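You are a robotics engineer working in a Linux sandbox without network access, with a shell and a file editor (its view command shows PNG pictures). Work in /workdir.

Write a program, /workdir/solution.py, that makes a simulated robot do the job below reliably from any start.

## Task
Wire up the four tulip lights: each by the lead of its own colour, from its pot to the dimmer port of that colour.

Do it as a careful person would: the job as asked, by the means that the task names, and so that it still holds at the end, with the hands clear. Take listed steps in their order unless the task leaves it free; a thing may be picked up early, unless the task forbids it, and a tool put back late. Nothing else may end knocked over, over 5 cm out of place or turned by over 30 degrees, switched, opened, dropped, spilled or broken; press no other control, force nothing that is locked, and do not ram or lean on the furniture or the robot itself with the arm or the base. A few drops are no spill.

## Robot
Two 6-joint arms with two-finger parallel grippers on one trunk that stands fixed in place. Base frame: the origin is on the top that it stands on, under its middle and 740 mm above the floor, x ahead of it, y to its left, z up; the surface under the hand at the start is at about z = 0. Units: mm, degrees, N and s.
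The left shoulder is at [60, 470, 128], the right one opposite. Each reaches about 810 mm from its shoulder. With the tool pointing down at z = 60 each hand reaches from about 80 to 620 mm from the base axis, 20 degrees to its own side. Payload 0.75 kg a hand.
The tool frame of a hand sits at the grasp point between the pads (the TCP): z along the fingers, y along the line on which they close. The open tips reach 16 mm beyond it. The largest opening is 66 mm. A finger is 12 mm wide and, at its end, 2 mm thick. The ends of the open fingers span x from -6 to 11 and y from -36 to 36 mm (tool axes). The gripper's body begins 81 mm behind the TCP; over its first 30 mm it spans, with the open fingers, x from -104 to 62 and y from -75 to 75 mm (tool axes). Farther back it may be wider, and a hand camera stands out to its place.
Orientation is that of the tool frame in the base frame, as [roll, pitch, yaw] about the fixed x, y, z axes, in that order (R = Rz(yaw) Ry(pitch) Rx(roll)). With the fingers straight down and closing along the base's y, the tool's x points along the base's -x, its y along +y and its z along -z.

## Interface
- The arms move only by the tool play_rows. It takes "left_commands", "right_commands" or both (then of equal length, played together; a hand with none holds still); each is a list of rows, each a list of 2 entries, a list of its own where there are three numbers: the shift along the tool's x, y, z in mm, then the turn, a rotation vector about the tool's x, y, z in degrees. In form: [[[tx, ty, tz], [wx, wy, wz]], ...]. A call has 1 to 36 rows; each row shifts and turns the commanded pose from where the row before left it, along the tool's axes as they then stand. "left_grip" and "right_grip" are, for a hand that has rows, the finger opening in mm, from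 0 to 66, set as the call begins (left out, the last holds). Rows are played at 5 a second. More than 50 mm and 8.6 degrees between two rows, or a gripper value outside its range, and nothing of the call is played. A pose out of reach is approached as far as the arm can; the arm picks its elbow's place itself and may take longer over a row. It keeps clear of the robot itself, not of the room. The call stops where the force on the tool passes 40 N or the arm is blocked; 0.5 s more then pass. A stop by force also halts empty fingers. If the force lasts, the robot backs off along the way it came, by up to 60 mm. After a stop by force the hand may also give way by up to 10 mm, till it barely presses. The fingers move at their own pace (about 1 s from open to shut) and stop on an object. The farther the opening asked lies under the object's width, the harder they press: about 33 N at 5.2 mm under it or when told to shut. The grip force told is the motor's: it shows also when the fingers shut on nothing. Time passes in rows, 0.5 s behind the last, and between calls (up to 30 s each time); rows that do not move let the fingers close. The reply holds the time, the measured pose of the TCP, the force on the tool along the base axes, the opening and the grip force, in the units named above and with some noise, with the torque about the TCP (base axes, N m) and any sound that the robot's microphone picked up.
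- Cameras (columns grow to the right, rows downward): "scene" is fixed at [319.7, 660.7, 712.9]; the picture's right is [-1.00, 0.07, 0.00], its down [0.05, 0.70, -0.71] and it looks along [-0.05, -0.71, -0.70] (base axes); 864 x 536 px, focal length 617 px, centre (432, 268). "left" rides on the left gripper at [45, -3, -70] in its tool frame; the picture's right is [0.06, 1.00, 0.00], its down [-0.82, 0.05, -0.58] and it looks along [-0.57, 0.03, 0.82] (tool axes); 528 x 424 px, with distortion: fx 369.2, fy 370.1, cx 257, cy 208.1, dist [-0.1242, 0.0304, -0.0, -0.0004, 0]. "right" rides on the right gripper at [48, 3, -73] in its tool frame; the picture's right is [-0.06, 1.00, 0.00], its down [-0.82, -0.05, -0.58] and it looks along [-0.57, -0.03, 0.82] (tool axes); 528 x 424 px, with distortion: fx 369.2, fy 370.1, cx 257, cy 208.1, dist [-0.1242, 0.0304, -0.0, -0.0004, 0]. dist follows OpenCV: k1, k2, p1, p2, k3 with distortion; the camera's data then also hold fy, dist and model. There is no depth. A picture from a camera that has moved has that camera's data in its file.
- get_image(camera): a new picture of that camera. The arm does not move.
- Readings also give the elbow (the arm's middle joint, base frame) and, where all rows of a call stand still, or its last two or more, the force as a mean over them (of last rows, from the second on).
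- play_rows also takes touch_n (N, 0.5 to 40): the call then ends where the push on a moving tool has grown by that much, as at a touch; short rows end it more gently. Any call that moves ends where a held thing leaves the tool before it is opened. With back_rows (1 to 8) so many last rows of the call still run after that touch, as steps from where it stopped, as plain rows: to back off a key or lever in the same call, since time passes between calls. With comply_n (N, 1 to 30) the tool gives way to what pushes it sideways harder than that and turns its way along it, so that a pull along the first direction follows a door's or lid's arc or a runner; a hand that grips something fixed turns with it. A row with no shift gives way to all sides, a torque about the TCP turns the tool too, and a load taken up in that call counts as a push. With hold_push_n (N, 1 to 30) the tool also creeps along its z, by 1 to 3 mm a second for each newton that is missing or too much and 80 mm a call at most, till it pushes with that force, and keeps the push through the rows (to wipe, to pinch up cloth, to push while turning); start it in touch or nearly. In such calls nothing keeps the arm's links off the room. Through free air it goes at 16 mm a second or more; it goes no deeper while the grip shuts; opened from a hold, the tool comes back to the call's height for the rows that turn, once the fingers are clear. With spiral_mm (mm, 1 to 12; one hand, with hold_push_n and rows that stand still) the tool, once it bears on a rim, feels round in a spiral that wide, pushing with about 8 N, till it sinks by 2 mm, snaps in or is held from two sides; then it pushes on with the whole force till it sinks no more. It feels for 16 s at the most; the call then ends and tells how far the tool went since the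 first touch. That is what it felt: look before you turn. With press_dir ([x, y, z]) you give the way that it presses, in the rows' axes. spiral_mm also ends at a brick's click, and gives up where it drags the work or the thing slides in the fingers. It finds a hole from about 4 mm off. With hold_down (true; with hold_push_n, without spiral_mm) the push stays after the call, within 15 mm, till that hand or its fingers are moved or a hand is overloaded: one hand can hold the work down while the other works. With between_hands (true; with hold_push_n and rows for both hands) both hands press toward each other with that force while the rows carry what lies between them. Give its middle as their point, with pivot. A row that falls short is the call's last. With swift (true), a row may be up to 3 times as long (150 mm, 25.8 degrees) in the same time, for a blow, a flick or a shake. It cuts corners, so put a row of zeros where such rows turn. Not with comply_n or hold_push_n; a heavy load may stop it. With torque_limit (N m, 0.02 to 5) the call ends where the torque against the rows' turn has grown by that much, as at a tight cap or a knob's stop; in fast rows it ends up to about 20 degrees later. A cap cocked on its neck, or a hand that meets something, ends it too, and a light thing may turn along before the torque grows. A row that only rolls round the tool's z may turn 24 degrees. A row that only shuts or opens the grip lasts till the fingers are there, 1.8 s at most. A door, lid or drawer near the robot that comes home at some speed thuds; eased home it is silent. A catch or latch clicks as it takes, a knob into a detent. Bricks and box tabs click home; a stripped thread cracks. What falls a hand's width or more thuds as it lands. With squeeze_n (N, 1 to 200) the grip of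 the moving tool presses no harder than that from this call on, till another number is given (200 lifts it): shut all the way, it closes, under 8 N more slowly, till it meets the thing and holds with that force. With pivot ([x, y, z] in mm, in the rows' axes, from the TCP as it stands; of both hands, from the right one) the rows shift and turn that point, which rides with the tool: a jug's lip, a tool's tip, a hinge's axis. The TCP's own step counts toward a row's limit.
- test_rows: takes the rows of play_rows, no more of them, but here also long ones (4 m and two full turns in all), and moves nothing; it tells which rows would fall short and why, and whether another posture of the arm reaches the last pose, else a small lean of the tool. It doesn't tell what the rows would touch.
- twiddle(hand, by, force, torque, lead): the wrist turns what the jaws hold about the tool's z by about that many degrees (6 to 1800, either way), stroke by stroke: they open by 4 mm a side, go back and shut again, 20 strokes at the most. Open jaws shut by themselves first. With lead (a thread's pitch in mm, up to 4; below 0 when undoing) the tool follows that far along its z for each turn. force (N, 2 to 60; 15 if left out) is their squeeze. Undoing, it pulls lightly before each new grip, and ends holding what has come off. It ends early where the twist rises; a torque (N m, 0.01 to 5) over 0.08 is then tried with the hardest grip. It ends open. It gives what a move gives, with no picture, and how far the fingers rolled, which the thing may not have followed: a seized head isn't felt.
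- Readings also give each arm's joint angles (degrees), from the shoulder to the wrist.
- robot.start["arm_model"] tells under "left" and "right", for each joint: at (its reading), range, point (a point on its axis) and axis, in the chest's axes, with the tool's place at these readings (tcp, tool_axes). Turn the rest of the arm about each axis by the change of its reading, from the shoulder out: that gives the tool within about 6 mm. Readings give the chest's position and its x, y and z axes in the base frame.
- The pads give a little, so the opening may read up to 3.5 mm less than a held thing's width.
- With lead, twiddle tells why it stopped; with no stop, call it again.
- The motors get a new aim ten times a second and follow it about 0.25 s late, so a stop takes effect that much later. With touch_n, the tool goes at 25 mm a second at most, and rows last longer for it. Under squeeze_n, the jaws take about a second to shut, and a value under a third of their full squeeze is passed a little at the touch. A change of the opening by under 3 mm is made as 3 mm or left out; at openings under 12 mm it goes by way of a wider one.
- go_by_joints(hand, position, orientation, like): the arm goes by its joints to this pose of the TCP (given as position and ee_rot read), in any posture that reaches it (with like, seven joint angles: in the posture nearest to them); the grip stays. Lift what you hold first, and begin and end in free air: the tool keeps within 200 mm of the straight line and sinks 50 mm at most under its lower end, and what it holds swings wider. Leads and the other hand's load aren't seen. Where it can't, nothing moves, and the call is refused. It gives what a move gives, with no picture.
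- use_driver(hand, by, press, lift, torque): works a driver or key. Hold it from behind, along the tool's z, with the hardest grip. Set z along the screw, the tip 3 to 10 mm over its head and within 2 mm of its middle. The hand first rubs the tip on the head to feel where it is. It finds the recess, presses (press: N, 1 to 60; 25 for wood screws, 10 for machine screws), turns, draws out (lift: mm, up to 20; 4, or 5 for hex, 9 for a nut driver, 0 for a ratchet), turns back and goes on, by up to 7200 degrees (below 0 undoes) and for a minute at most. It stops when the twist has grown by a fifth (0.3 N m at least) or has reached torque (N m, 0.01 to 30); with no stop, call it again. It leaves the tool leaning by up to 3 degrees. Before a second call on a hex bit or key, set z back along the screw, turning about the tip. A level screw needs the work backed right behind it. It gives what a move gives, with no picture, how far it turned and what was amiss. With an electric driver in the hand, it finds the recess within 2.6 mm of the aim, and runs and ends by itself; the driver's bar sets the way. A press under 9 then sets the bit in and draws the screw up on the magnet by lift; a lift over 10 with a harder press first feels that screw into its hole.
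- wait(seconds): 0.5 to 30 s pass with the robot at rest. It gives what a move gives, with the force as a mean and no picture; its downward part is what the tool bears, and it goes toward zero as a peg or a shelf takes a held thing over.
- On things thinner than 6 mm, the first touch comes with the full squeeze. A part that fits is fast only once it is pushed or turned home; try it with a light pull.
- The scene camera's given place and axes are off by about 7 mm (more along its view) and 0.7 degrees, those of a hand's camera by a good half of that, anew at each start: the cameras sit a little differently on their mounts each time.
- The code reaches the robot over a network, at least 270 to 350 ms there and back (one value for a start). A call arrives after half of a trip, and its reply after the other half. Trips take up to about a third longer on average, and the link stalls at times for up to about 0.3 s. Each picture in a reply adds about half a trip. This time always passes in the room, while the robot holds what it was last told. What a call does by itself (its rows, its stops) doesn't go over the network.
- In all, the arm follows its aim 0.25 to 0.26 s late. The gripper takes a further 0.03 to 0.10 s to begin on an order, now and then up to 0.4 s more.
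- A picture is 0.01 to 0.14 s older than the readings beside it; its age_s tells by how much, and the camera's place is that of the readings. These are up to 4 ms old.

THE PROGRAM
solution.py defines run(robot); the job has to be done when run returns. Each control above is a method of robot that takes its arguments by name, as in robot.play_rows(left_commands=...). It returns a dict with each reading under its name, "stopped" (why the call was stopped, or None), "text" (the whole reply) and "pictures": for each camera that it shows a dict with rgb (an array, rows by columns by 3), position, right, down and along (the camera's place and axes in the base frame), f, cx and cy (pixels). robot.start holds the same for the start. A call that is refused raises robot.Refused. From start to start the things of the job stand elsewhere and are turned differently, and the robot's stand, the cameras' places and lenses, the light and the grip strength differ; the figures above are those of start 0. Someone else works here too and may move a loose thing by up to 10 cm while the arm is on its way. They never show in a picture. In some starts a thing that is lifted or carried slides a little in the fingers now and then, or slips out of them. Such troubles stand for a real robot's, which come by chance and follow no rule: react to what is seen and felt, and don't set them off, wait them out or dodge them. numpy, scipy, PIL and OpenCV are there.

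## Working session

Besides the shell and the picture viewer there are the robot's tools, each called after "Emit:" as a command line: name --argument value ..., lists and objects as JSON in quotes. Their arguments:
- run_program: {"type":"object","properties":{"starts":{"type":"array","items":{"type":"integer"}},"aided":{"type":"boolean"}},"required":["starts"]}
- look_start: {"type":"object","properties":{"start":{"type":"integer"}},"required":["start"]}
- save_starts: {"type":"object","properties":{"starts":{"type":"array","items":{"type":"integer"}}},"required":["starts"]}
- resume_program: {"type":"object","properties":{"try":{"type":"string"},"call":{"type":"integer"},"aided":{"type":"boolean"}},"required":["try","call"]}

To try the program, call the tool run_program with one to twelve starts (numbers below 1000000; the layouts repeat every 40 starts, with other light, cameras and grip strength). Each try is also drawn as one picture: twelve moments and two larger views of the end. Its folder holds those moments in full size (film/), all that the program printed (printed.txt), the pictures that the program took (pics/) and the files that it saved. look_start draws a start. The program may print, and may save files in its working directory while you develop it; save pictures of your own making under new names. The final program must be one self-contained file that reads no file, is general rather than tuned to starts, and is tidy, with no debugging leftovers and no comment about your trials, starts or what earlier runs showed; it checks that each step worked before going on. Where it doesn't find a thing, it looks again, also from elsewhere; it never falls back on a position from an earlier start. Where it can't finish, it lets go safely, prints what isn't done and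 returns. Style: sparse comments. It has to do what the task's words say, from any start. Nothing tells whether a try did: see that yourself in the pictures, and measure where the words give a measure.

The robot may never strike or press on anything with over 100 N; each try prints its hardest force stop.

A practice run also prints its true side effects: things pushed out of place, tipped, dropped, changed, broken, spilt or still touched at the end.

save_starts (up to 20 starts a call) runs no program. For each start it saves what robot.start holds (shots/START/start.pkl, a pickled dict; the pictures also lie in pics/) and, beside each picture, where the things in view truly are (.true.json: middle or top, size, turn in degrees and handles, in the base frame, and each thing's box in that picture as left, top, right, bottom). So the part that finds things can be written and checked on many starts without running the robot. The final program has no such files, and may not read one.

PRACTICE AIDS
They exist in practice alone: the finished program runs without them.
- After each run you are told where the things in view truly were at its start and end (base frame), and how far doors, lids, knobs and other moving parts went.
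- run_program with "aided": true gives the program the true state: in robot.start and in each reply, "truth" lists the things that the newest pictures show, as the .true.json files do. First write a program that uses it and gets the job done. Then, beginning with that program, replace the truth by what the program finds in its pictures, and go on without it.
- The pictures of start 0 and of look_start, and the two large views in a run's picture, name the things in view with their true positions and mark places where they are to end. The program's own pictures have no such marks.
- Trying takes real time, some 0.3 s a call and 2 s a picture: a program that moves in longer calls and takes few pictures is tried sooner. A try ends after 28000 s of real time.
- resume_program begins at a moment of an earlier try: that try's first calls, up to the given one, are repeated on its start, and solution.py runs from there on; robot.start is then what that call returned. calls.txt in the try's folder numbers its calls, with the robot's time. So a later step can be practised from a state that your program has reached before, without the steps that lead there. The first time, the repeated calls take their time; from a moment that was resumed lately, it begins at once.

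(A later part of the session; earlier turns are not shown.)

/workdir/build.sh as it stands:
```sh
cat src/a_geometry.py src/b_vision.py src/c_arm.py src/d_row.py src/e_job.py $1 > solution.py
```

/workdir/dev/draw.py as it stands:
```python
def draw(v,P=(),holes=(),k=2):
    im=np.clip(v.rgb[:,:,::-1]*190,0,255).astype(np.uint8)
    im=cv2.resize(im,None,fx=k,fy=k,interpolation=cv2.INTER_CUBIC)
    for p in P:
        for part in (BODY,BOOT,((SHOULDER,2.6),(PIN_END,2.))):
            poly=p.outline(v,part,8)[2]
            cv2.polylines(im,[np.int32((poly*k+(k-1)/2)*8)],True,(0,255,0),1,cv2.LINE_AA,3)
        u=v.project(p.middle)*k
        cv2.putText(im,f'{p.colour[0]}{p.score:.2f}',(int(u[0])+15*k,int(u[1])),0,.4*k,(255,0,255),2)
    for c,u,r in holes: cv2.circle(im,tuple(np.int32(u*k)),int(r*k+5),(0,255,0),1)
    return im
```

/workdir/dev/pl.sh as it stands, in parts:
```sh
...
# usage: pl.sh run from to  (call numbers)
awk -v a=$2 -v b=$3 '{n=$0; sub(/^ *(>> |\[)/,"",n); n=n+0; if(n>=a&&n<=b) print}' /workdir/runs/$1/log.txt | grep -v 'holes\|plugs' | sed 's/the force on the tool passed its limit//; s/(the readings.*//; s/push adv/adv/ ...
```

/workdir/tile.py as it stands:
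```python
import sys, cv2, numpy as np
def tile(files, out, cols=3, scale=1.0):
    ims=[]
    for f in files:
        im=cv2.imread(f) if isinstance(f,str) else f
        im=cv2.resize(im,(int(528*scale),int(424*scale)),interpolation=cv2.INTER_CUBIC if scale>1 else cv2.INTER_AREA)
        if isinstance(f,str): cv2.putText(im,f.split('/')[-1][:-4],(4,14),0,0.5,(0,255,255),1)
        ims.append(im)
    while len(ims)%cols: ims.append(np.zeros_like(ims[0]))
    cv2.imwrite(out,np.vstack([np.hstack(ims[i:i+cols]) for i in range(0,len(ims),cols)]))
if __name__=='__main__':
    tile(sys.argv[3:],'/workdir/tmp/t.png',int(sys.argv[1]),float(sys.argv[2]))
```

View /workdir/tmp/t.png

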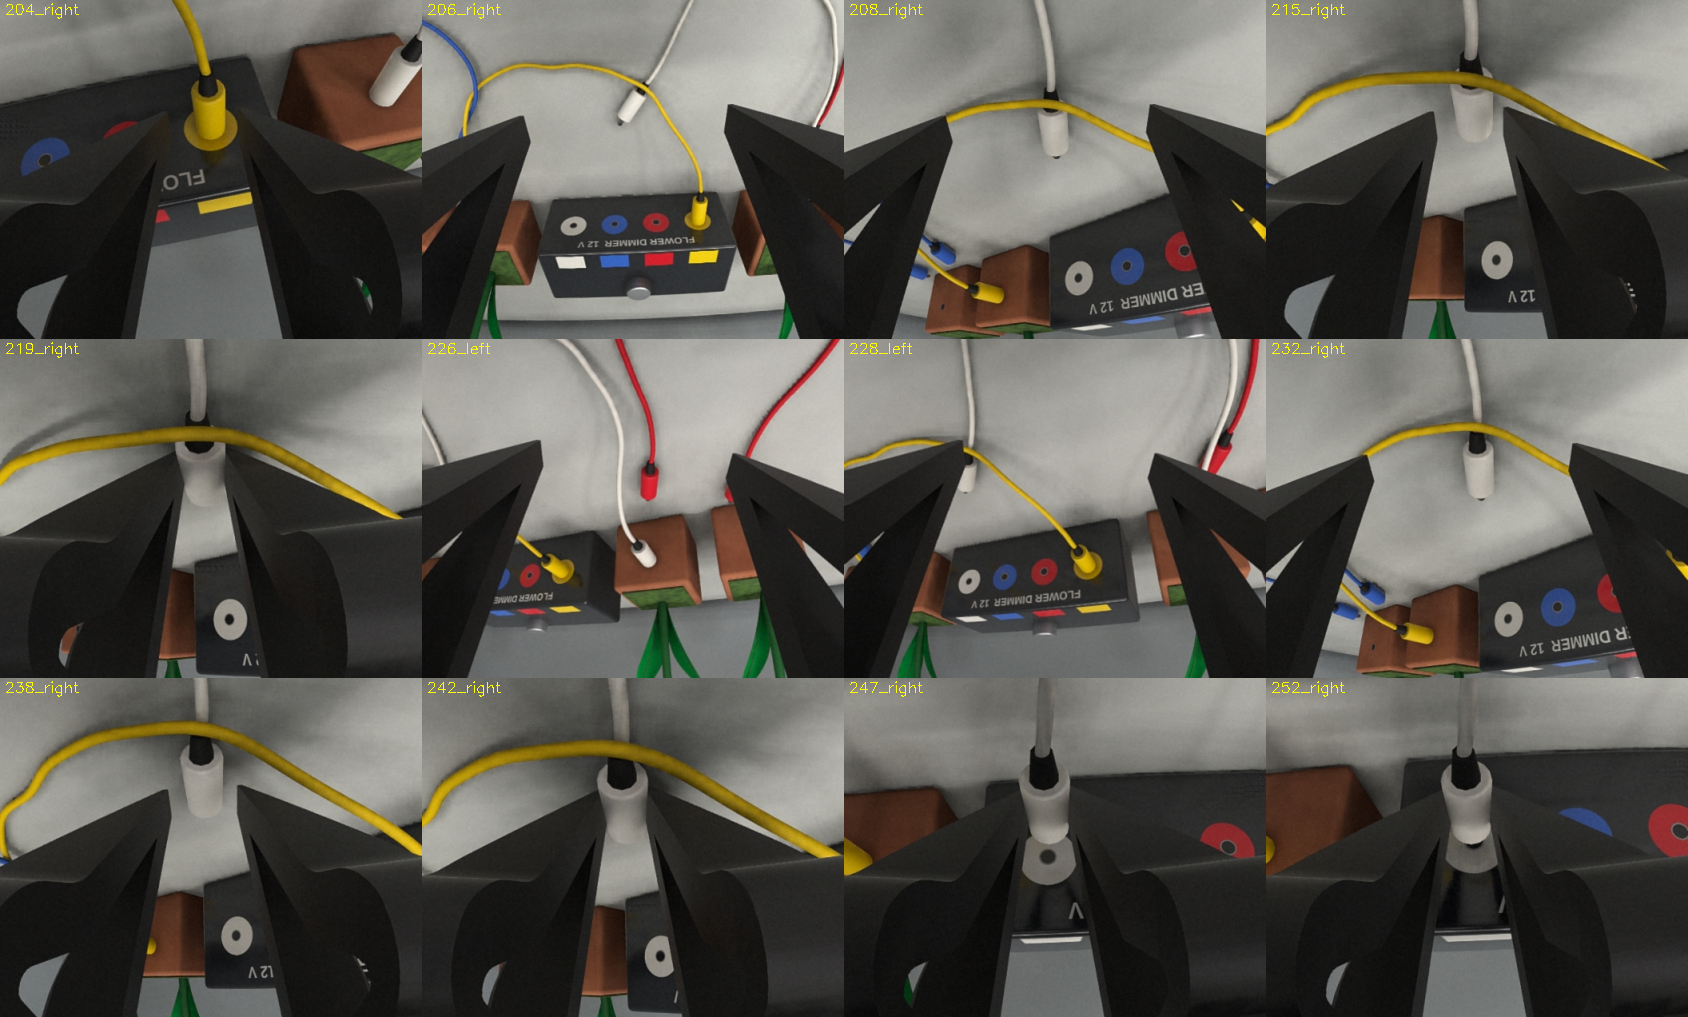

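Emit:
run_program --starts '[3020,3061,3143,3225,3307,3389,3471,3513,3554,3609,3676,3718]'

```text
start 3020: the program ran to its end; ended at 616 s after 356 calls; force stops 1, the hardest at 40 N; side effects: none; picture: runs/044_start3020/film.png
truly, at the start (base frame, mm): red lead middle [98.0, 160.0, 4.0]; red plug middle [206.0, 197.0, 7.0], turned -89.0 degrees; red plug middle [207.0, 126.0, 7.0], turned -90.0 degrees; white lead middle [194.0, 129.0, 3.0]; white plug middle [308.0, 143.0, 7.0], turned -101.0 degrees; white plug middle [294.0, 72.0, 7.0], turned -101.0 degrees; yellow lead middle [185.0, 7.0, 3.0]; yellow plug middle [299.0, 22.0, 7.0], turned -101.0 degrees; yellow plug middle [285.0, -49.0, 7.0], turned -101.0 degrees; blue lead middle [250.0, -181.0, 3.0]; blue plug middle [365.0, -179.0, 7.0], turned -107.0 degrees; blue plug middle [343.0, -247.0, 7.0], turned -108.0 degrees
truly, at the end (base frame, mm): red lead middle [289.0, 168.0, 21.0]; red plug middle [386.0, 280.0, 45.0], turned -90.0 degrees; red plug middle [385.0, 51.0, 45.0], turned -90.0 degrees; white lead middle [288.0, 77.0, 20.0]; white plug middle [386.0, 185.0, 45.0], turned -89.0 degrees; white plug middle [386.0, -33.0, 45.0], turned -90.0 degrees; yellow lead middle [288.0, -18.0, 20.0]; yellow plug middle [386.0, 93.0, 45.0], turned -90.0 degrees; yellow plug middle [386.0, -125.0, 45.0], turned -91.0 degrees; blue lead middle [290.0, -105.0, 21.0]; blue plug middle [386.0, 9.0, 45.0], turned -91.0 degrees; blue plug middle [386.0, -220.0, 45.0], turned -90.0 degrees

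start 3061: the program ran to its end; ended at 656 s after 380 calls; force stops 0; side effects: none; picture: runs/044_start3061/film.png
truly, at the start (base frame, mm): red lead middle [206.0, 243.0, 2.0]; red plug middle [316.0, 264.0, 7.0], turned -91.0 degrees; red plug middle [315.0, 193.0, 7.0], turned -91.0 degrees; white lead middle [136.0, 155.0, 3.0]; white plug middle [247.0, 179.0, 7.0], turned -96.0 degrees; white plug middle [240.0, 108.0, 7.0], turned -96.0 degrees; yellow lead middle [154.0, -35.0, 3.0]; yellow plug middle [253.0, 22.0, 7.0], turned -78.0 degrees; yellow plug middle [267.0, -48.0, 7.0], turned -78.0 degrees; blue lead middle [98.0, -166.0, 3.0]; blue plug middle [202.0, -118.0, 7.0], turned -84.0 degrees; blue plug middle [210.0, -190.0, 7.0], turned -84.0 degrees
truly, at the end (base frame, mm): red lead middle [239.0, 168.0, 18.0]; red plug middle [336.0, 280.0, 45.0], turned -89.0 degrees; red plug middle [336.0, 51.0, 45.0], turned -91.0 degrees; white lead middle [238.0, 77.0, 20.0]; white plug middle [335.0, 185.0, 44.0], turned -89.0 degrees; white plug middle [336.0, -33.0, 45.0], turned -90.0 degrees; yellow lead middle [238.0, -18.0, 20.0]; yellow plug middle [336.0, 93.0, 44.0], turned -89.0 degrees; yellow plug middle [335.0, -125.0, 44.0], turned -91.0 degrees; blue lead middle [240.0, -109.0, 20.0]; blue plug middle [335.0, 9.0, 45.0], turned -90.0 degrees; blue plug middle [336.0, -220.0, 45.0], turned -90.0 degrees

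start 3143: the program ran to its end; ended at 637 s after 372 calls; force stops 0; side effects: none; picture: runs/044_start3143/film.png
truly, at the start (base frame, mm): red lead middle [194.0, 249.0, 3.0]; red plug middle [302.0, 284.0, 7.0], turned -90.0 degrees; red plug middle [302.0, 212.0, 7.0], turned -90.0 degrees; white lead middle [161.0, 50.0, 3.0]; white plug middle [259.0, 111.0, 7.0], turned -76.0 degrees; white plug middle [276.0, 41.0, 7.0], turned -76.0 degrees; yellow lead middle [204.0, -82.0, 3.0]; yellow plug middle [305.0, -28.0, 7.0], turned -80.0 degrees; yellow plug middle [317.0, -99.0, 7.0], turned -80.0 degrees; blue lead middle [156.0, -169.0, 4.0]; blue plug middle [269.0, -171.0, 7.0], turned -110.0 degrees; blue plug middle [248.0, -240.0, 7.0], turned -108.0 degrees
truly, at the end (base frame, mm): red lead middle [289.0, 165.0, 22.0]; red plug middle [385.0, 280.0, 45.0], turned -89.0 degrees; red plug middle [386.0, 51.0, 45.0], turned -90.0 degrees; white lead middle [289.0, 76.0, 19.0]; white plug middle [386.0, 185.0, 45.0], turned -90.0 degrees; white plug middle [386.0, -33.0, 45.0], turned -90.0 degrees; yellow lead middle [289.0, -16.0, 19.0]; yellow plug middle [386.0, 93.0, 45.0], turned -89.0 degrees; yellow plug middle [386.0, -125.0, 45.0], turned -90.0 degrees; blue lead middle [290.0, -106.0, 21.0]; blue plug middle [386.0, 9.0, 45.0], turned -90.0 degrees; blue plug middle [386.0, -220.0, 45.0], turned -90.0 degrees

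start 3225: the program ran to its end; ended at 705 s after 389 calls; force stops 0; side effects: none; picture: runs/044_start3225/film.png
truly, at the start (base frame, mm): red lead middle [110.0, 80.0, 3.0]; red plug middle [206.0, 142.0, 7.0], turned -75.0 degrees; red plug middle [225.0, 73.0, 7.0], turned -75.0 degrees; white lead middle [197.0, 29.0, 7.0]; white plug middle [313.0, 51.0, 7.0], turned -100.0 degrees; white plug middle [300.0, -19.0, 7.0], turned -100.0 degrees; yellow lead middle [255.0, -135.0, 3.0]; yellow plug middle [364.0, -100.0, 7.0], turned -90.0 degrees; yellow plug middle [363.0, -172.0, 7.0], turned -90.0 degrees; blue lead middle [120.0, -177.0, 3.0]; blue plug middle [235.0, -178.0, 7.0], turned -109.0 degrees; blue plug middle [212.0, -246.0, 7.0], turned -109.0 degrees
truly, at the end (base frame, mm): red lead middle [290.0, 116.0, 20.0]; red plug middle [386.0, 230.0, 45.0], turned -90.0 degrees; red plug middle [386.0, 1.0, 45.0], turned -90.0 degrees; white lead middle [287.0, 24.0, 23.0]; white plug middle [386.0, 135.0, 45.0], turned -90.0 degrees; white plug middle [386.0, -83.0, 45.0], turned -90.0 degrees; yellow lead middle [288.0, -71.0, 20.0]; yellow plug middle [386.0, 43.0, 45.0], turned -89.0 degrees; yellow plug middle [386.0, -175.0, 45.0], turned -90.0 degrees; blue lead middle [290.0, -156.0, 22.0]; blue plug middle [386.0, -41.0, 45.0], turned -90.0 degrees; blue plug middle [386.0, -270.0, 45.0], turned -90.0 degrees

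start 3307: the program ran to its end; ended at 676 s after 404 calls; force stops 0; side effects: none; picture: runs/044_start3307/film.png
truly, at the start (base frame, mm): red lead middle [142.0, 129.0, 3.0]; red plug middle [246.0, 177.0, 7.0], turned -83.0 degrees; red plug middle [254.0, 106.0, 7.0], turned -83.0 degrees; white lead middle [117.0, -95.0, 3.0]; white plug middle [222.0, -51.0, 7.0], turned -86.0 degrees; white plug middle [228.0, -122.0, 7.0], turned -86.0 degrees; yellow lead middle [208.0, -188.0, 4.0]; yellow plug middle [325.0, -199.0, 7.0], turned -116.0 degrees; yellow plug middle [294.0, -263.0, 7.0], turned -116.0 degrees; blue lead middle [78.0, -252.0, 3.0]; blue plug middle [187.0, -218.0, 7.0], turned -91.0 degrees; blue plug middle [186.0, -290.0, 7.0], turned -91.0 degrees
truly, at the end (base frame, mm): red lead middle [240.0, 16.0, 21.0]; red plug middle [336.0, 130.0, 45.0], turned -90.0 degrees; red plug middle [336.0, -99.0, 45.0], turned -91.0 degrees; white lead middle [239.0, -73.0, 20.0]; white plug middle [336.0, 35.0, 45.0], turned -89.0 degrees; white plug middle [336.0, -183.0, 45.0], turned -90.0 degrees; yellow lead middle [245.0, -185.0, 20.0]; yellow plug middle [335.0, -58.0, 45.0], turned -87.0 degrees; yellow plug middle [336.0, -275.0, 45.0], turned -90.0 degrees; blue lead middle [242.0, -245.0, 20.0]; blue plug middle [336.0, -141.0, 45.0], turned -90.0 degrees; blue plug middle [336.0, -370.0, 45.0], turned -90.0 degrees

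start 3389: the program ran to its end; ended at 650 s after 371 calls; force stops 0; side effects: none; picture: runs/044_start3389/film.png
truly, at the start (base frame, mm): red lead middle [132.0, 109.0, 3.0]; red plug middle [245.0, 126.0, 7.0], turned -100.0 degrees; red plug middle [233.0, 55.0, 7.0], turned -100.0 degrees; white lead middle [211.0, -2.0, 2.0]; white plug middle [318.0, 45.0, 7.0], turned -87.0 degrees; white plug middle [322.0, -25.0, 7.0], turned -87.0 degrees; yellow lead middle [148.0, -126.0, 3.0]; yellow plug middle [253.0, -80.0, 7.0], turned -84.0 degrees; yellow plug middle [259.0, -151.0, 7.0], turned -85.0 degrees; blue lead middle [161.0, -296.0, 3.0]; blue plug middle [264.0, -248.0, 7.0], turned -83.0 degrees; blue plug middle [273.0, -319.0, 7.0], turned -83.0 degrees
truly, at the end (base frame, mm): red lead middle [240.0, 116.0, 20.0]; red plug middle [336.0, 230.0, 45.0], turned -90.0 degrees; red plug middle [336.0, 1.0, 45.0], turned -90.0 degrees; white lead middle [237.0, 26.0, 20.0]; white plug middle [336.0, 135.0, 45.0], turned -89.0 degrees; white plug middle [336.0, -83.0, 45.0], turned -90.0 degrees; yellow lead middle [239.0, -68.0, 19.0]; yellow plug middle [336.0, 43.0, 45.0], turned -90.0 degrees; yellow plug middle [336.0, -175.0, 45.0], turned -90.0 degrees; blue lead middle [240.0, -155.0, 21.0]; blue plug middle [336.0, -41.0, 45.0], turned -90.0 degrees; blue plug middle [336.0, -270.0, 45.0], turned -90.0 degrees

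start 3471: the program ran to its end; ended at 748 s after 436 calls; force stops 10, the hardest at 40 N; side effects: none; picture: runs/044_start3471/film.png
truly, at the start (base frame, mm): red lead middle [231.0, 152.0, 5.0]; red plug middle [278.0, 247.0, 7.0], turned -49.0 degrees; red plug middle [350.0, 199.0, 7.0], turned -61.0 degrees; white lead middle [218.0, 128.0, 4.0]; white plug middle [329.0, 113.0, 7.0], turned -118.0 degrees; white plug middle [303.0, 45.0, 7.0], turned -119.0 degrees; yellow lead middle [280.0, 67.0, 3.0]; yellow plug middle [391.0, 42.0, 7.0], turned -121.0 degrees; yellow plug middle [355.0, -20.0, 7.0], turned -121.0 degrees; blue lead middle [309.0, -138.0, 3.0]; blue plug middle [424.0, -141.0, 7.0], turned -110.0 degrees; blue plug middle [399.0, -208.0, 7.0], turned -110.0 degrees
truly, at the end (base frame, mm): red lead middle [340.0, 163.0, 20.0]; red plug middle [436.0, 280.0, 45.0], turned -90.0 degrees; red plug middle [435.0, 51.0, 45.0], turned -90.0 degrees; white lead middle [338.0, 79.0, 20.0]; white plug middle [436.0, 185.0, 45.0], turned -89.0 degrees; white plug middle [436.0, -33.0, 45.0], turned -90.0 degrees; yellow lead middle [339.0, -21.0, 19.0]; yellow plug middle [436.0, 93.0, 45.0], turned -89.0 degrees; yellow plug middle [436.0, -125.0, 45.0], turned -91.0 degrees; blue lead middle [340.0, -105.0, 19.0]; blue plug middle [436.0, 9.0, 45.0], turned -90.0 degrees; blue plug middle [435.0, -220.0, 44.0], turned -90.0 degrees

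start 3513: the program ran to its end; ended at 702 s after 428 calls; force stops 10, the hardest at 64 N; side effects: none; picture: runs/044_start3513/film.png
truly, at the start (base frame, mm): red lead middle [225.0, 265.0, 3.0]; red plug middle [334.0, 233.0, 7.0], turned -125.0 degrees; red plug middle [294.0, 174.0, 7.0], turned -125.0 degrees; white lead middle [288.0, 96.0, 4.0]; white plug middle [401.0, 129.0, 7.0], turned -89.0 degrees; white plug middle [395.0, 58.0, 7.0], turned -92.0 degrees; yellow lead middle [313.0, -16.0, 3.0]; yellow plug middle [426.0, -34.0, 7.0], turned -117.0 degrees; yellow plug middle [393.0, -97.0, 7.0], turned -117.0 degrees; blue lead middle [291.0, -308.0, 3.0]; blue plug middle [390.0, -251.0, 7.0], turned -78.0 degrees; blue plug middle [405.0, -321.0, 7.0], turned -78.0 degrees
truly, at the end (base frame, mm): red lead middle [340.0, 115.0, 21.0]; red plug middle [435.0, 230.0, 45.0], turned -89.0 degrees; red plug middle [436.0, 1.0, 45.0], turned -90.0 degrees; white lead middle [339.0, 25.0, 20.0]; white plug middle [436.0, 135.0, 45.0], turned -89.0 degrees; white plug middle [436.0, -83.0, 45.0], turned -90.0 degrees; yellow lead middle [338.0, -67.0, 19.0]; yellow plug middle [435.0, 43.0, 45.0], turned -89.0 degrees; yellow plug middle [436.0, -175.0, 45.0], turned -91.0 degrees; blue lead middle [341.0, -157.0, 20.0]; blue plug middle [436.0, -41.0, 45.0], turned -90.0 degrees; blue plug middle [436.0, -270.0, 45.0], turned -90.0 degrees

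start 3554: the program ran to its end; ended at 683 s after 400 calls; force stops 0; side effects: none; picture: runs/044_start3554/film.png
truly, at the start (base frame, mm): red lead middle [210.0, 157.0, 3.0]; red plug middle [304.0, 222.0, 7.0], turned -73.0 degrees; red plug middle [324.0, 153.0, 7.0], turned -73.0 degrees; white lead middle [217.0, -48.0, 4.0]; white plug middle [284.0, 39.0, 7.0], turned -61.0 degrees; white plug middle [334.0, -22.0, 7.0], turned -58.0 degrees; yellow lead middle [201.0, -80.0, 3.0]; yellow plug middle [318.0, -86.0, 7.0], turned -103.0 degrees; yellow plug middle [290.0, -143.0, 7.0], turned -107.0 degrees; blue lead middle [252.0, -358.0, 3.0]; blue plug middle [360.0, -321.0, 7.0], turned -89.0 degrees; blue plug middle [361.0, -393.0, 7.0], turned -89.0 degrees
truly, at the end (base frame, mm): red lead middle [290.0, 66.0, 19.0]; red plug middle [386.0, 180.0, 45.0], turned -90.0 degrees; red plug middle [386.0, -49.0, 45.0], turned -90.0 degrees; white lead middle [321.0, -5.0, 30.0]; white plug middle [386.0, 85.0, 45.0], turned -89.0 degrees; white plug middle [385.0, -132.0, 45.0], turned -92.0 degrees; yellow lead middle [290.0, -114.0, 18.0]; yellow plug middle [386.0, -7.0, 45.0], turned -89.0 degrees; yellow plug middle [386.0, -225.0, 45.0], turned -90.0 degrees; blue lead middle [290.0, -204.0, 20.0]; blue plug middle [386.0, -91.0, 45.0], turned -90.0 degrees; blue plug middle [386.0, -320.0, 45.0], turned -90.0 degrees

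start 3609: the program ran to its end; ended at 788 s after 444 calls; force stops 0; side effects: none; picture: runs/044_start3609/film.png
truly, at the start (base frame, mm): red lead middle [213.0, 255.0, 3.0]; red plug middle [326.0, 264.0, 7.0], turned -103.0 degrees; red plug middle [310.0, 194.0, 7.0], turned -103.0 degrees; white lead middle [210.0, 21.0, 3.0]; white plug middle [319.0, 57.0, 7.0], turned -90.0 degrees; white plug middle [319.0, -15.0, 7.0], turned -90.0 degrees; yellow lead middle [225.0, -51.0, 4.0]; yellow plug middle [340.0, -59.0, 7.0], turned -113.0 degrees; yellow plug middle [311.0, -126.0, 7.0], turned -113.0 degrees; blue lead middle [156.0, -183.0, 3.0]; blue plug middle [270.0, -176.0, 7.0], turned -105.0 degrees; blue plug middle [252.0, -245.0, 7.0], turned -105.0 degrees
truly, at the end (base frame, mm): red lead middle [290.0, 115.0, 20.0]; red plug middle [386.0, 230.0, 45.0], turned -90.0 degrees; red plug middle [386.0, 1.0, 45.0], turned -90.0 degrees; white lead middle [294.0, 13.0, 21.0]; white plug middle [386.0, 135.0, 45.0], turned -89.0 degrees; white plug middle [386.0, -83.0, 45.0], turned -91.0 degrees; yellow lead middle [314.0, -69.0, 30.0]; yellow plug middle [385.0, 43.0, 45.0], turned -90.0 degrees; yellow plug middle [386.0, -175.0, 45.0], turned -90.0 degrees; blue lead middle [289.0, -159.0, 25.0]; blue plug middle [386.0, -41.0, 46.0], turned -90.0 degrees; blue plug middle [386.0, -270.0, 45.0], turned -90.0 degrees

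start 3676: the program ran to its end; ended at 623 s after 366 calls; force stops 0; side effects: none; picture: runs/044_start3676/film.png
truly, at the start (base frame, mm): red lead middle [175.0, 195.0, 4.0]; red plug middle [291.0, 206.0, 7.0], turned -101.0 degrees; red plug middle [272.0, 138.0, 7.0], turned -103.0 degrees; white lead middle [177.0, 91.0, 3.0]; white plug middle [290.0, 73.0, 7.0], turned -115.0 degrees; white plug middle [258.0, 9.0, 7.0], turned -117.0 degrees; yellow lead middle [189.0, -61.0, 3.0]; yellow plug middle [302.0, -42.0, 7.0], turned -98.0 degrees; yellow plug middle [290.0, -112.0, 7.0], turned -101.0 degrees; blue lead middle [158.0, -166.0, 4.0]; blue plug middle [272.0, -174.0, 7.0], turned -113.0 degrees; blue plug middle [247.0, -242.0, 7.0], turned -114.0 degrees
truly, at the end (base frame, mm): red lead middle [290.0, 116.0, 21.0]; red plug middle [386.0, 230.0, 45.0], turned -90.0 degrees; red plug middle [386.0, 1.0, 45.0], turned -91.0 degrees; white lead middle [288.0, 26.0, 20.0]; white plug middle [386.0, 135.0, 45.0], turned -90.0 degrees; white plug middle [386.0, -83.0, 45.0], turned -91.0 degrees; yellow lead middle [289.0, -61.0, 20.0]; yellow plug middle [386.0, 43.0, 45.0], turned -90.0 degrees; yellow plug middle [386.0, -175.0, 45.0], turned -90.0 degrees; blue lead middle [290.0, -156.0, 21.0]; blue plug middle [386.0, -41.0, 45.0], turned -90.0 degrees; blue plug middle [386.0, -270.0, 45.0], turned -91.0 degrees

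start 3718: the program ran to its end; ended at 653 s after 387 calls; force stops 2, the hardest at 40 N; side effects: none; picture: runs/044_start3718/film.png
truly, at the start (base frame, mm): red lead middle [101.0, 162.0, 3.0]; red plug middle [214.0, 182.0, 7.0], turned -98.0 degrees; red plug middle [204.0, 111.0, 7.0], turned -98.0 degrees; white lead middle [211.0, 76.0, 3.0]; white plug middle [321.0, 106.0, 7.0], turned -93.0 degrees; white plug middle [317.0, 35.0, 7.0], turned -93.0 degrees; yellow lead middle [182.0, -64.0, 3.0]; yellow plug middle [284.0, -13.0, 7.0], turned -82.0 degrees; yellow plug middle [294.0, -84.0, 7.0], turned -82.0 degrees; blue lead middle [248.0, -194.0, 3.0]; blue plug middle [354.0, -150.0, 7.0], turned -86.0 degrees; blue plug middle [359.0, -221.0, 7.0], turned -86.0 degrees
truly, at the end (base frame, mm): red lead middle [289.0, 166.0, 21.0]; red plug middle [386.0, 280.0, 45.0], turned -90.0 degrees; red plug middle [386.0, 51.0, 45.0], turned -89.0 degrees; white lead middle [289.0, 77.0, 19.0]; white plug middle [386.0, 185.0, 45.0], turned -89.0 degrees; white plug middle [386.0, -33.0, 45.0], turned -90.0 degrees; yellow lead middle [288.0, -16.0, 17.0]; yellow plug middle [385.0, 93.0, 45.0], turned -90.0 degrees; yellow plug middle [385.0, -125.0, 44.0], turned -91.0 degrees; blue lead middle [290.0, -107.0, 21.0]; blue plug middle [386.0, 9.0, 45.0], turned -88.0 degrees; blue plug middle [386.0, -220.0, 45.0], turned -90.0 degrees
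```

```bash
cd /workdir; wc -c runs/044_*/printed.txt | tail -1; for r in runs/044_*; do echo -n "${r#runs/044_start}: "; grep go_by $r/calls.txt | awk '$1>4{printf "%s ", $1}'; echo -n '; '; done; echo; sh build.sh dev/hooks.py
```

```text
0 total
3020: ; 3061: ; 3143: ; 3225: ; 3307: ; 3389: ; 3471: ; 3513: 359 ; 3554: 164 ; 3609: 137 ; 3676: ; 3718: ; 
```

Emit:
run_program --starts '[3513]' --aided true

```text
start 3513: the program ran to its end; ended at 666 s after 391 calls; force stops 1, the hardest at 40 N; side effects: none; picture: runs/045_start3513/film.png
truly, at the start (base frame, mm): red lead middle [225.0, 265.0, 3.0]; red plug middle [334.0, 233.0, 7.0], turned -125.0 degrees; red plug middle [294.0, 174.0, 7.0], turned -125.0 degrees; white lead middle [288.0, 96.0, 4.0]; white plug middle [401.0, 129.0, 7.0], turned -89.0 degrees; white plug middle [395.0, 58.0, 7.0], turned -92.0 degrees; yellow lead middle [313.0, -16.0, 3.0]; yellow plug middle [426.0, -34.0, 7.0], turned -117.0 degrees; yellow plug middle [393.0, -97.0, 7.0], turned -117.0 degrees; blue lead middle [291.0, -308.0, 3.0]; blue plug middle [390.0, -251.0, 7.0], turned -78.0 degrees; blue plug middle [405.0, -321.0, 7.0], turned -78.0 degrees
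truly, at the end (base frame, mm): red lead middle [340.0, 114.0, 21.0]; red plug middle [436.0, 230.0, 45.0], turned -90.0 degrees; red plug middle [435.0, 1.0, 46.0], turned -90.0 degrees; white lead middle [339.0, 27.0, 19.0]; white plug middle [436.0, 135.0, 45.0], turned -90.0 degrees; white plug middle [436.0, -83.0, 45.0], turned -90.0 degrees; yellow lead middle [338.0, -68.0, 19.0]; yellow plug middle [435.0, 43.0, 45.0], turned -89.0 degrees; yellow plug middle [436.0, -175.0, 45.0], turned -91.0 degrees; blue lead middle [341.0, -157.0, 19.0]; blue plug middle [436.0, -41.0, 45.0], turned -90.0 degrees; blue plug middle [436.0, -270.0, 45.0], turned -90.0 degrees
home 8 grip 34.0 | c1 L F14 | c6 R F14 | shift5 L25 lay | c2 R lean10 F26 | c5 R F14 | c0 L24 lean-20 F18 | c3 L F18 | c7 R24 F18 | c4 R F14 | inspect
```

```bash
cd /workdir; cp tmp/solution_v31.py solution.py; grep -E "passed its limit|===" runs/045_start3513/log.txt | sed 's/(the readings.*//; s/the force on the tool passed its limit//' | cut -c1-70
```

```text
[31 v11] === connect 1 white [-47.9 149.2   6.9] h0.8 r-0.8 s0.88  0.0
[73 v21] === connect 6 yellow [-55.8 -77.4   6.9] h-26.2 r-0.6 s0.86  
[113 v32] === connect 5 white [-54.4  76.2   6.9] h-1.9 r-0.7 s0.86  0
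[133 v36] === connect 2 yellow [-23.2 -18.1   6.9] h7.6 r-0.8 s0.89  0
   >> 168 stopped in row 3 (right hand):  at 40 N 
[178 v48] === connect 5 white [-69.2  19.3   6.9] h-19.8 r-0.6 s0.88  
[215 v58] === connect 0 red [-114.9  252.3    7. ] h-33.6 r0.2 s0.81  
[258 v69] === connect 3 red [-154.3  189.6    6.8] h-34.3 r-0.8 s0.94 
[300 v79] === connect 7 blue [ -43.7 -300.9    6.7] h9.6 r-1.6 s0.94  
[343 v89] === connect 4 blue [ -58.8 -228.1    6.9] h-0.7 r-1.2 s0.88 
[380 v97] === inspect
```

```bash
cd /workdir; R=runs/044_start3513; sed -n 318,364p $R/calls.txt | awk '{printf "%s:%s%s ", $1, $2, substr($4,1,2)}'; n=$(head -359 $R/calls.txt | grep -c get_image); F=$(ls $R/pics/*.png | grep -v 000_ | sed -n "$((n-15)),$((n+2))p" | awk 'NR<=4 || NR>=9 && NR%2 || NR>=16'); python3 tile.py 4 .7 $F
```

```text
318:534.0pl 319:534.3ge 320:535.9pl 321:537.3pl 322:538.8pl 323:540.2pl 324:542.0pl 325:543.8pl 326:545.6pl 327:547.4pl 328:549.2pl 329:549.5ge 330:551.5pl 331:551.8ge 332:553.8pl 333:554.1ge 334:556.1pl 335:556.4ge 336:558.1pl 337:558.4ge 338:560.0pl 339:560.3ge 340:561.9pl 341:562.2ge 342:563.9pl 343:564.1ge 344:565.9pl 345:566.1ge 346:567.9pl 347:568.2ge 348:569.9pl 349:570.2ge 350:571.8pl 351:572.0ge 352:573.8pl 353:574.1ge 354:575.5pl 355:575.8ge 356:577.4pl 357:579.6pl 358:579.9ge 359:581.2go 360:582.4pl 361:584.6pl 362:586.3pl 363:586.5ge 364:588.4pl 
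```

View /workdir/tmp/t.png

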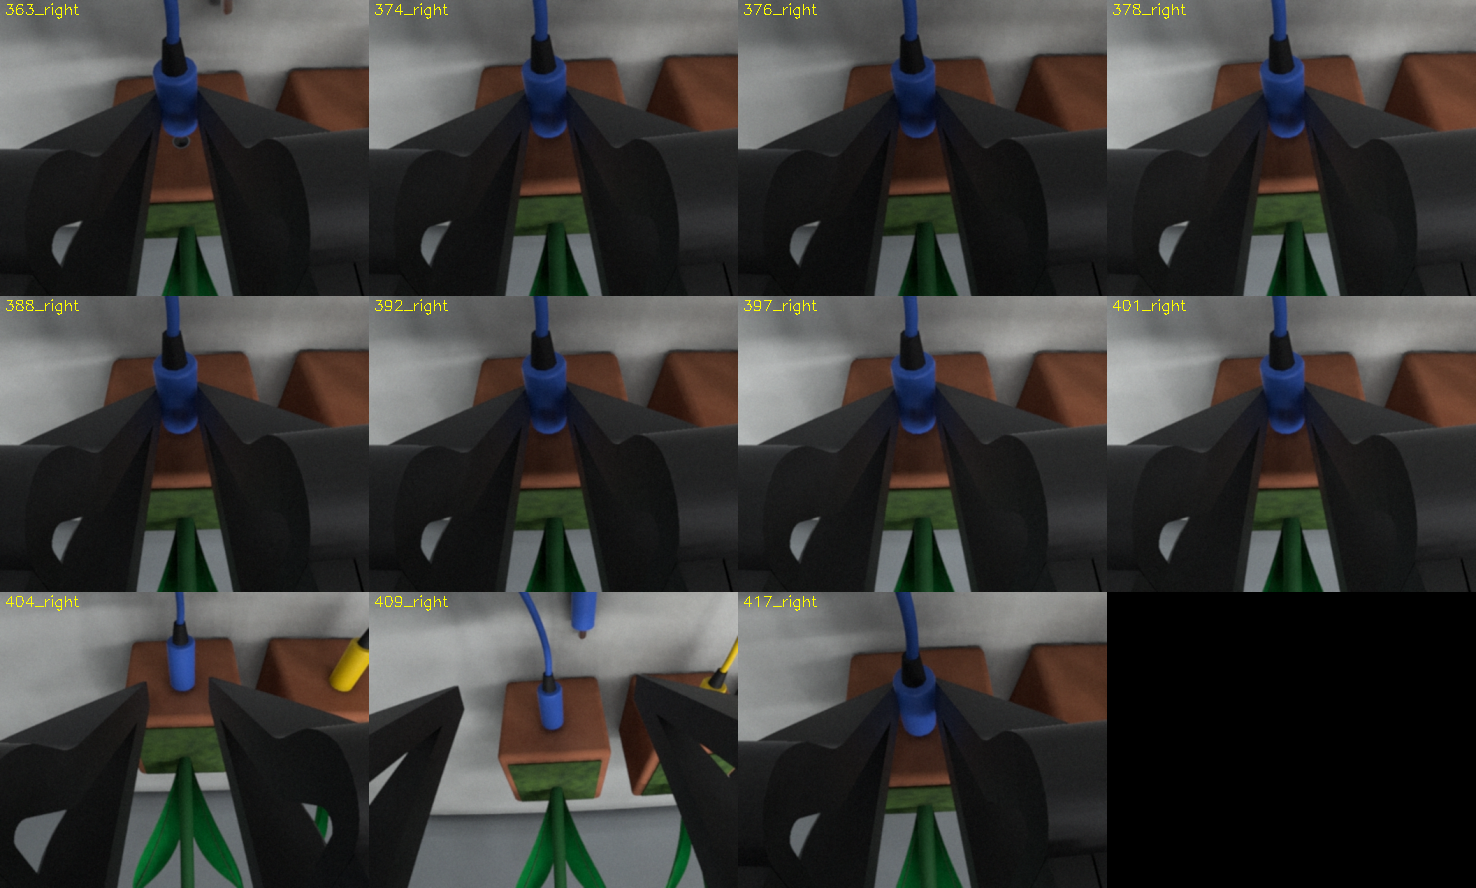

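```bash
cd /workdir; cat > solution.py <<'E'
def run(robot):
    print({k: robot.start[k] for k in ('right_position', 'right_ft_force')}, robot.start['text'][:200].replace('\n', ' '))
    r = robot.get_image(camera='right')
    print([(t['name'], t['centre']) for t in r.get('truth', []) if t['name'] == 'blue plug'])
E
```

```text
(no output)
```

Emit:
resume_program --try "044_start3513" --call 336 --aided true

```text
start 3513: the program ran to its end; ended at 559 s after 1 calls; force stops 2, the hardest at 40 N; side effects: tulip blue lead b is still touched; picture: runs/046_start3513/film.png
truly, at the start (base frame, mm): red lead middle [225.0, 265.0, 3.0]; red plug middle [334.0, 233.0, 7.0], turned -125.0 degrees; red plug middle [294.0, 174.0, 7.0], turned -125.0 degrees; white lead middle [288.0, 96.0, 4.0]; white plug middle [401.0, 129.0, 7.0], turned -89.0 degrees; white plug middle [395.0, 58.0, 7.0], turned -92.0 degrees; yellow lead middle [313.0, -16.0, 3.0]; yellow plug middle [426.0, -34.0, 7.0], turned -117.0 degrees; yellow plug middle [393.0, -97.0, 7.0], turned -117.0 degrees; blue lead middle [291.0, -308.0, 3.0]; blue plug middle [390.0, -251.0, 7.0], turned -78.0 degrees; blue plug middle [405.0, -321.0, 7.0], turned -78.0 degrees
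truly, at the end (base frame, mm): red lead middle [340.0, 115.0, 21.0]; red plug middle [435.0, 230.0, 45.0], turned -89.0 degrees; red plug middle [436.0, 1.0, 45.0], turned -90.0 degrees; white lead middle [339.0, 25.0, 21.0]; white plug middle [436.0, 135.0, 45.0], turned -89.0 degrees; white plug middle [436.0, -83.0, 45.0], turned -90.0 degrees; yellow lead middle [338.0, -67.0, 19.0]; yellow plug middle [435.0, 43.0, 45.0], turned -89.0 degrees; yellow plug middle [436.0, -175.0, 45.0], turned -91.0 degrees; blue lead middle [308.0, -272.0, 13.0]; blue plug middle [390.0, -248.0, 7.0], turned -91.0 degrees; blue plug middle [434.0, -270.0, 44.0], turned -90.0 degrees
{'right_position': [433.5, -258.2, 62.1], 'right_ft_force': [1.4, 1.0, -1.9]} time_s: 558.1 left_position: [312.4, 404.2, 312.7] left_ee_rot: [-178.0, -0.9, -176.5] left_ft_force: [2.5, -0.5, 2.8] left_torque: [0.12, 0.33, 0.02] left_finger_gap: 65.9 left_grasp_force: 0.0 left_
[('blue plug', [390.0, -248.0, 7.0]), ('blue plug', [434.0, -270.0, 44.0])]
```

```bash
cd /workdir; cp tmp/solution_v31.py solution.py; md5sum solution.py runs/044_start3513/solution.py
```

```text
ca5f174db0cc1a31bafe4d2b774bb0e7  solution.py
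ca5f174db0cc1a31bafe4d2b774bb0e7  runs/044_start3513/solution.py
```

```bash
cd /workdir; python3 - <<'E'
import glob, cv2
from tile import tile
ims = []
for r, c in (('3554', 164), ('3609', 137)):
    R = 'runs/044_start' + r
    n = sum('get_image' in l for l in open(R + '/calls.txt').readlines()[:c])
    P = [f for f in sorted(glob.glob(R + '/pics/*.png')) if '000_' not in f]
    ims += P[n - 3:n + 1]
tile(ims, 'tmp/t.png', 4, .6)
ims = []
for r in sorted(glob.glob('runs/044_*')):
    for f in sorted(glob.glob(r + '/pics/*.png'))[-4:]:
        im = cv2.resize(cv2.imread(f)[20:280, 100:424], (528, 424)); cv2.putText(im, r[-4:], (4, 50), 0, 2, (0, 255, 255), 4); ims.append(im)
tile(ims, 'tmp/t2.png', 8, .3)
E
```

```text
(no output)
```

View /workdir/tmp/t.png

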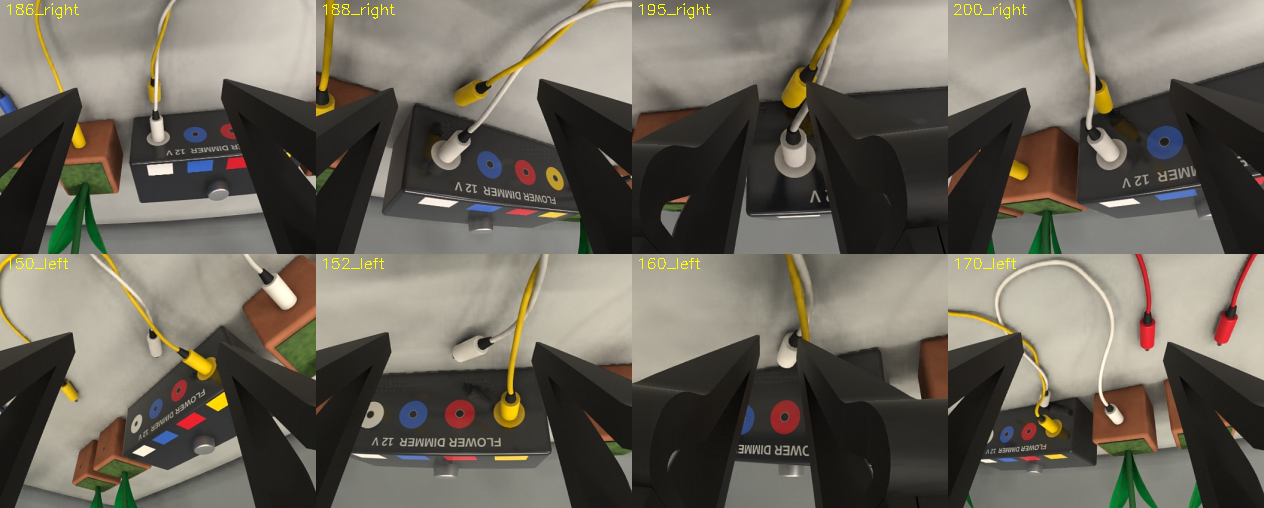

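View /workdir/tmp/t2.png

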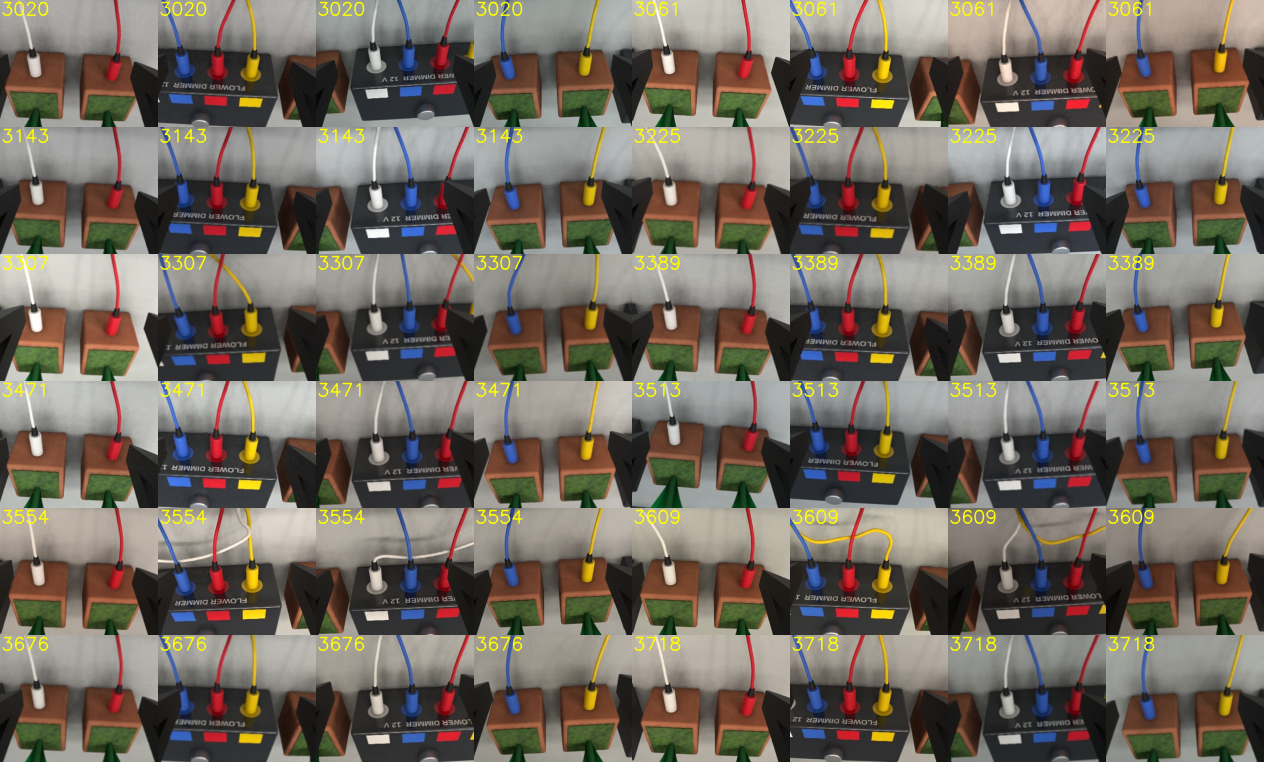

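Emit:
run_program --starts '[4039]'

```text
start 4039: the program ran to its end; ended at 611 s after 357 calls; force stops 0; side effects: none; picture: runs/047_start4039/film.png
truly, at the start (base frame, mm): red lead middle [193.0, 226.0, 3.0]; red plug middle [305.0, 203.0, 7.0], turned -119.0 degrees; red plug middle [270.0, 141.0, 7.0], turned -119.0 degrees; white lead middle [248.0, 64.0, 3.0]; white plug middle [353.0, 109.0, 7.0], turned -85.0 degrees; white plug middle [360.0, 38.0, 7.0], turned -85.0 degrees; yellow lead middle [201.0, -164.0, 3.0]; yellow plug middle [297.0, -154.0, 7.0], turned -87.0 degrees; yellow plug middle [301.0, -225.0, 7.0], turned -87.0 degrees; blue lead middle [112.0, -202.0, 3.0]; blue plug middle [217.0, -155.0, 7.0], turned -84.0 degrees; blue plug middle [224.0, -227.0, 7.0], turned -84.0 degrees
truly, at the end (base frame, mm): red lead middle [289.0, 66.0, 21.0]; red plug middle [386.0, 180.0, 45.0], turned -89.0 degrees; red plug middle [386.0, -49.0, 45.0], turned -91.0 degrees; white lead middle [289.0, -23.0, 19.0]; white plug middle [386.0, 85.0, 45.0], turned -89.0 degrees; white plug middle [386.0, -133.0, 45.0], turned -90.0 degrees; yellow lead middle [291.0, -110.0, 19.0]; yellow plug middle [386.0, -7.0, 45.0], turned -90.0 degrees; yellow plug middle [386.0, -225.0, 45.0], turned -90.0 degrees; blue lead middle [290.0, -206.0, 21.0]; blue plug middle [386.0, -91.0, 45.0], turned -90.0 degrees; blue plug middle [386.0, -320.0, 45.0], turned -91.0 degrees
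```

```bash
cd /workdir; R=$(ls -d runs/*start4039); md5sum solution.py $R/solution.py; wc -c $R/printed.txt; grep go_by $R/calls.txt; python3 tile.py 4 .55 $(ls $R/pics/*.png | tail -4)
```

```text
ca5f174db0cc1a31bafe4d2b774bb0e7  solution.py
ca5f174db0cc1a31bafe4d2b774bb0e7  runs/047_start4039/solution.py
0 runs/047_start4039/printed.txt
2 4.8 s go_by_joints
4 8.5 s go_by_joints
```

View /workdir/tmp/t.png

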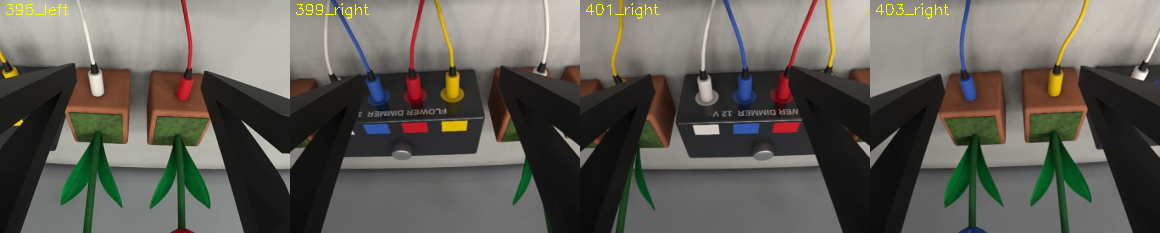

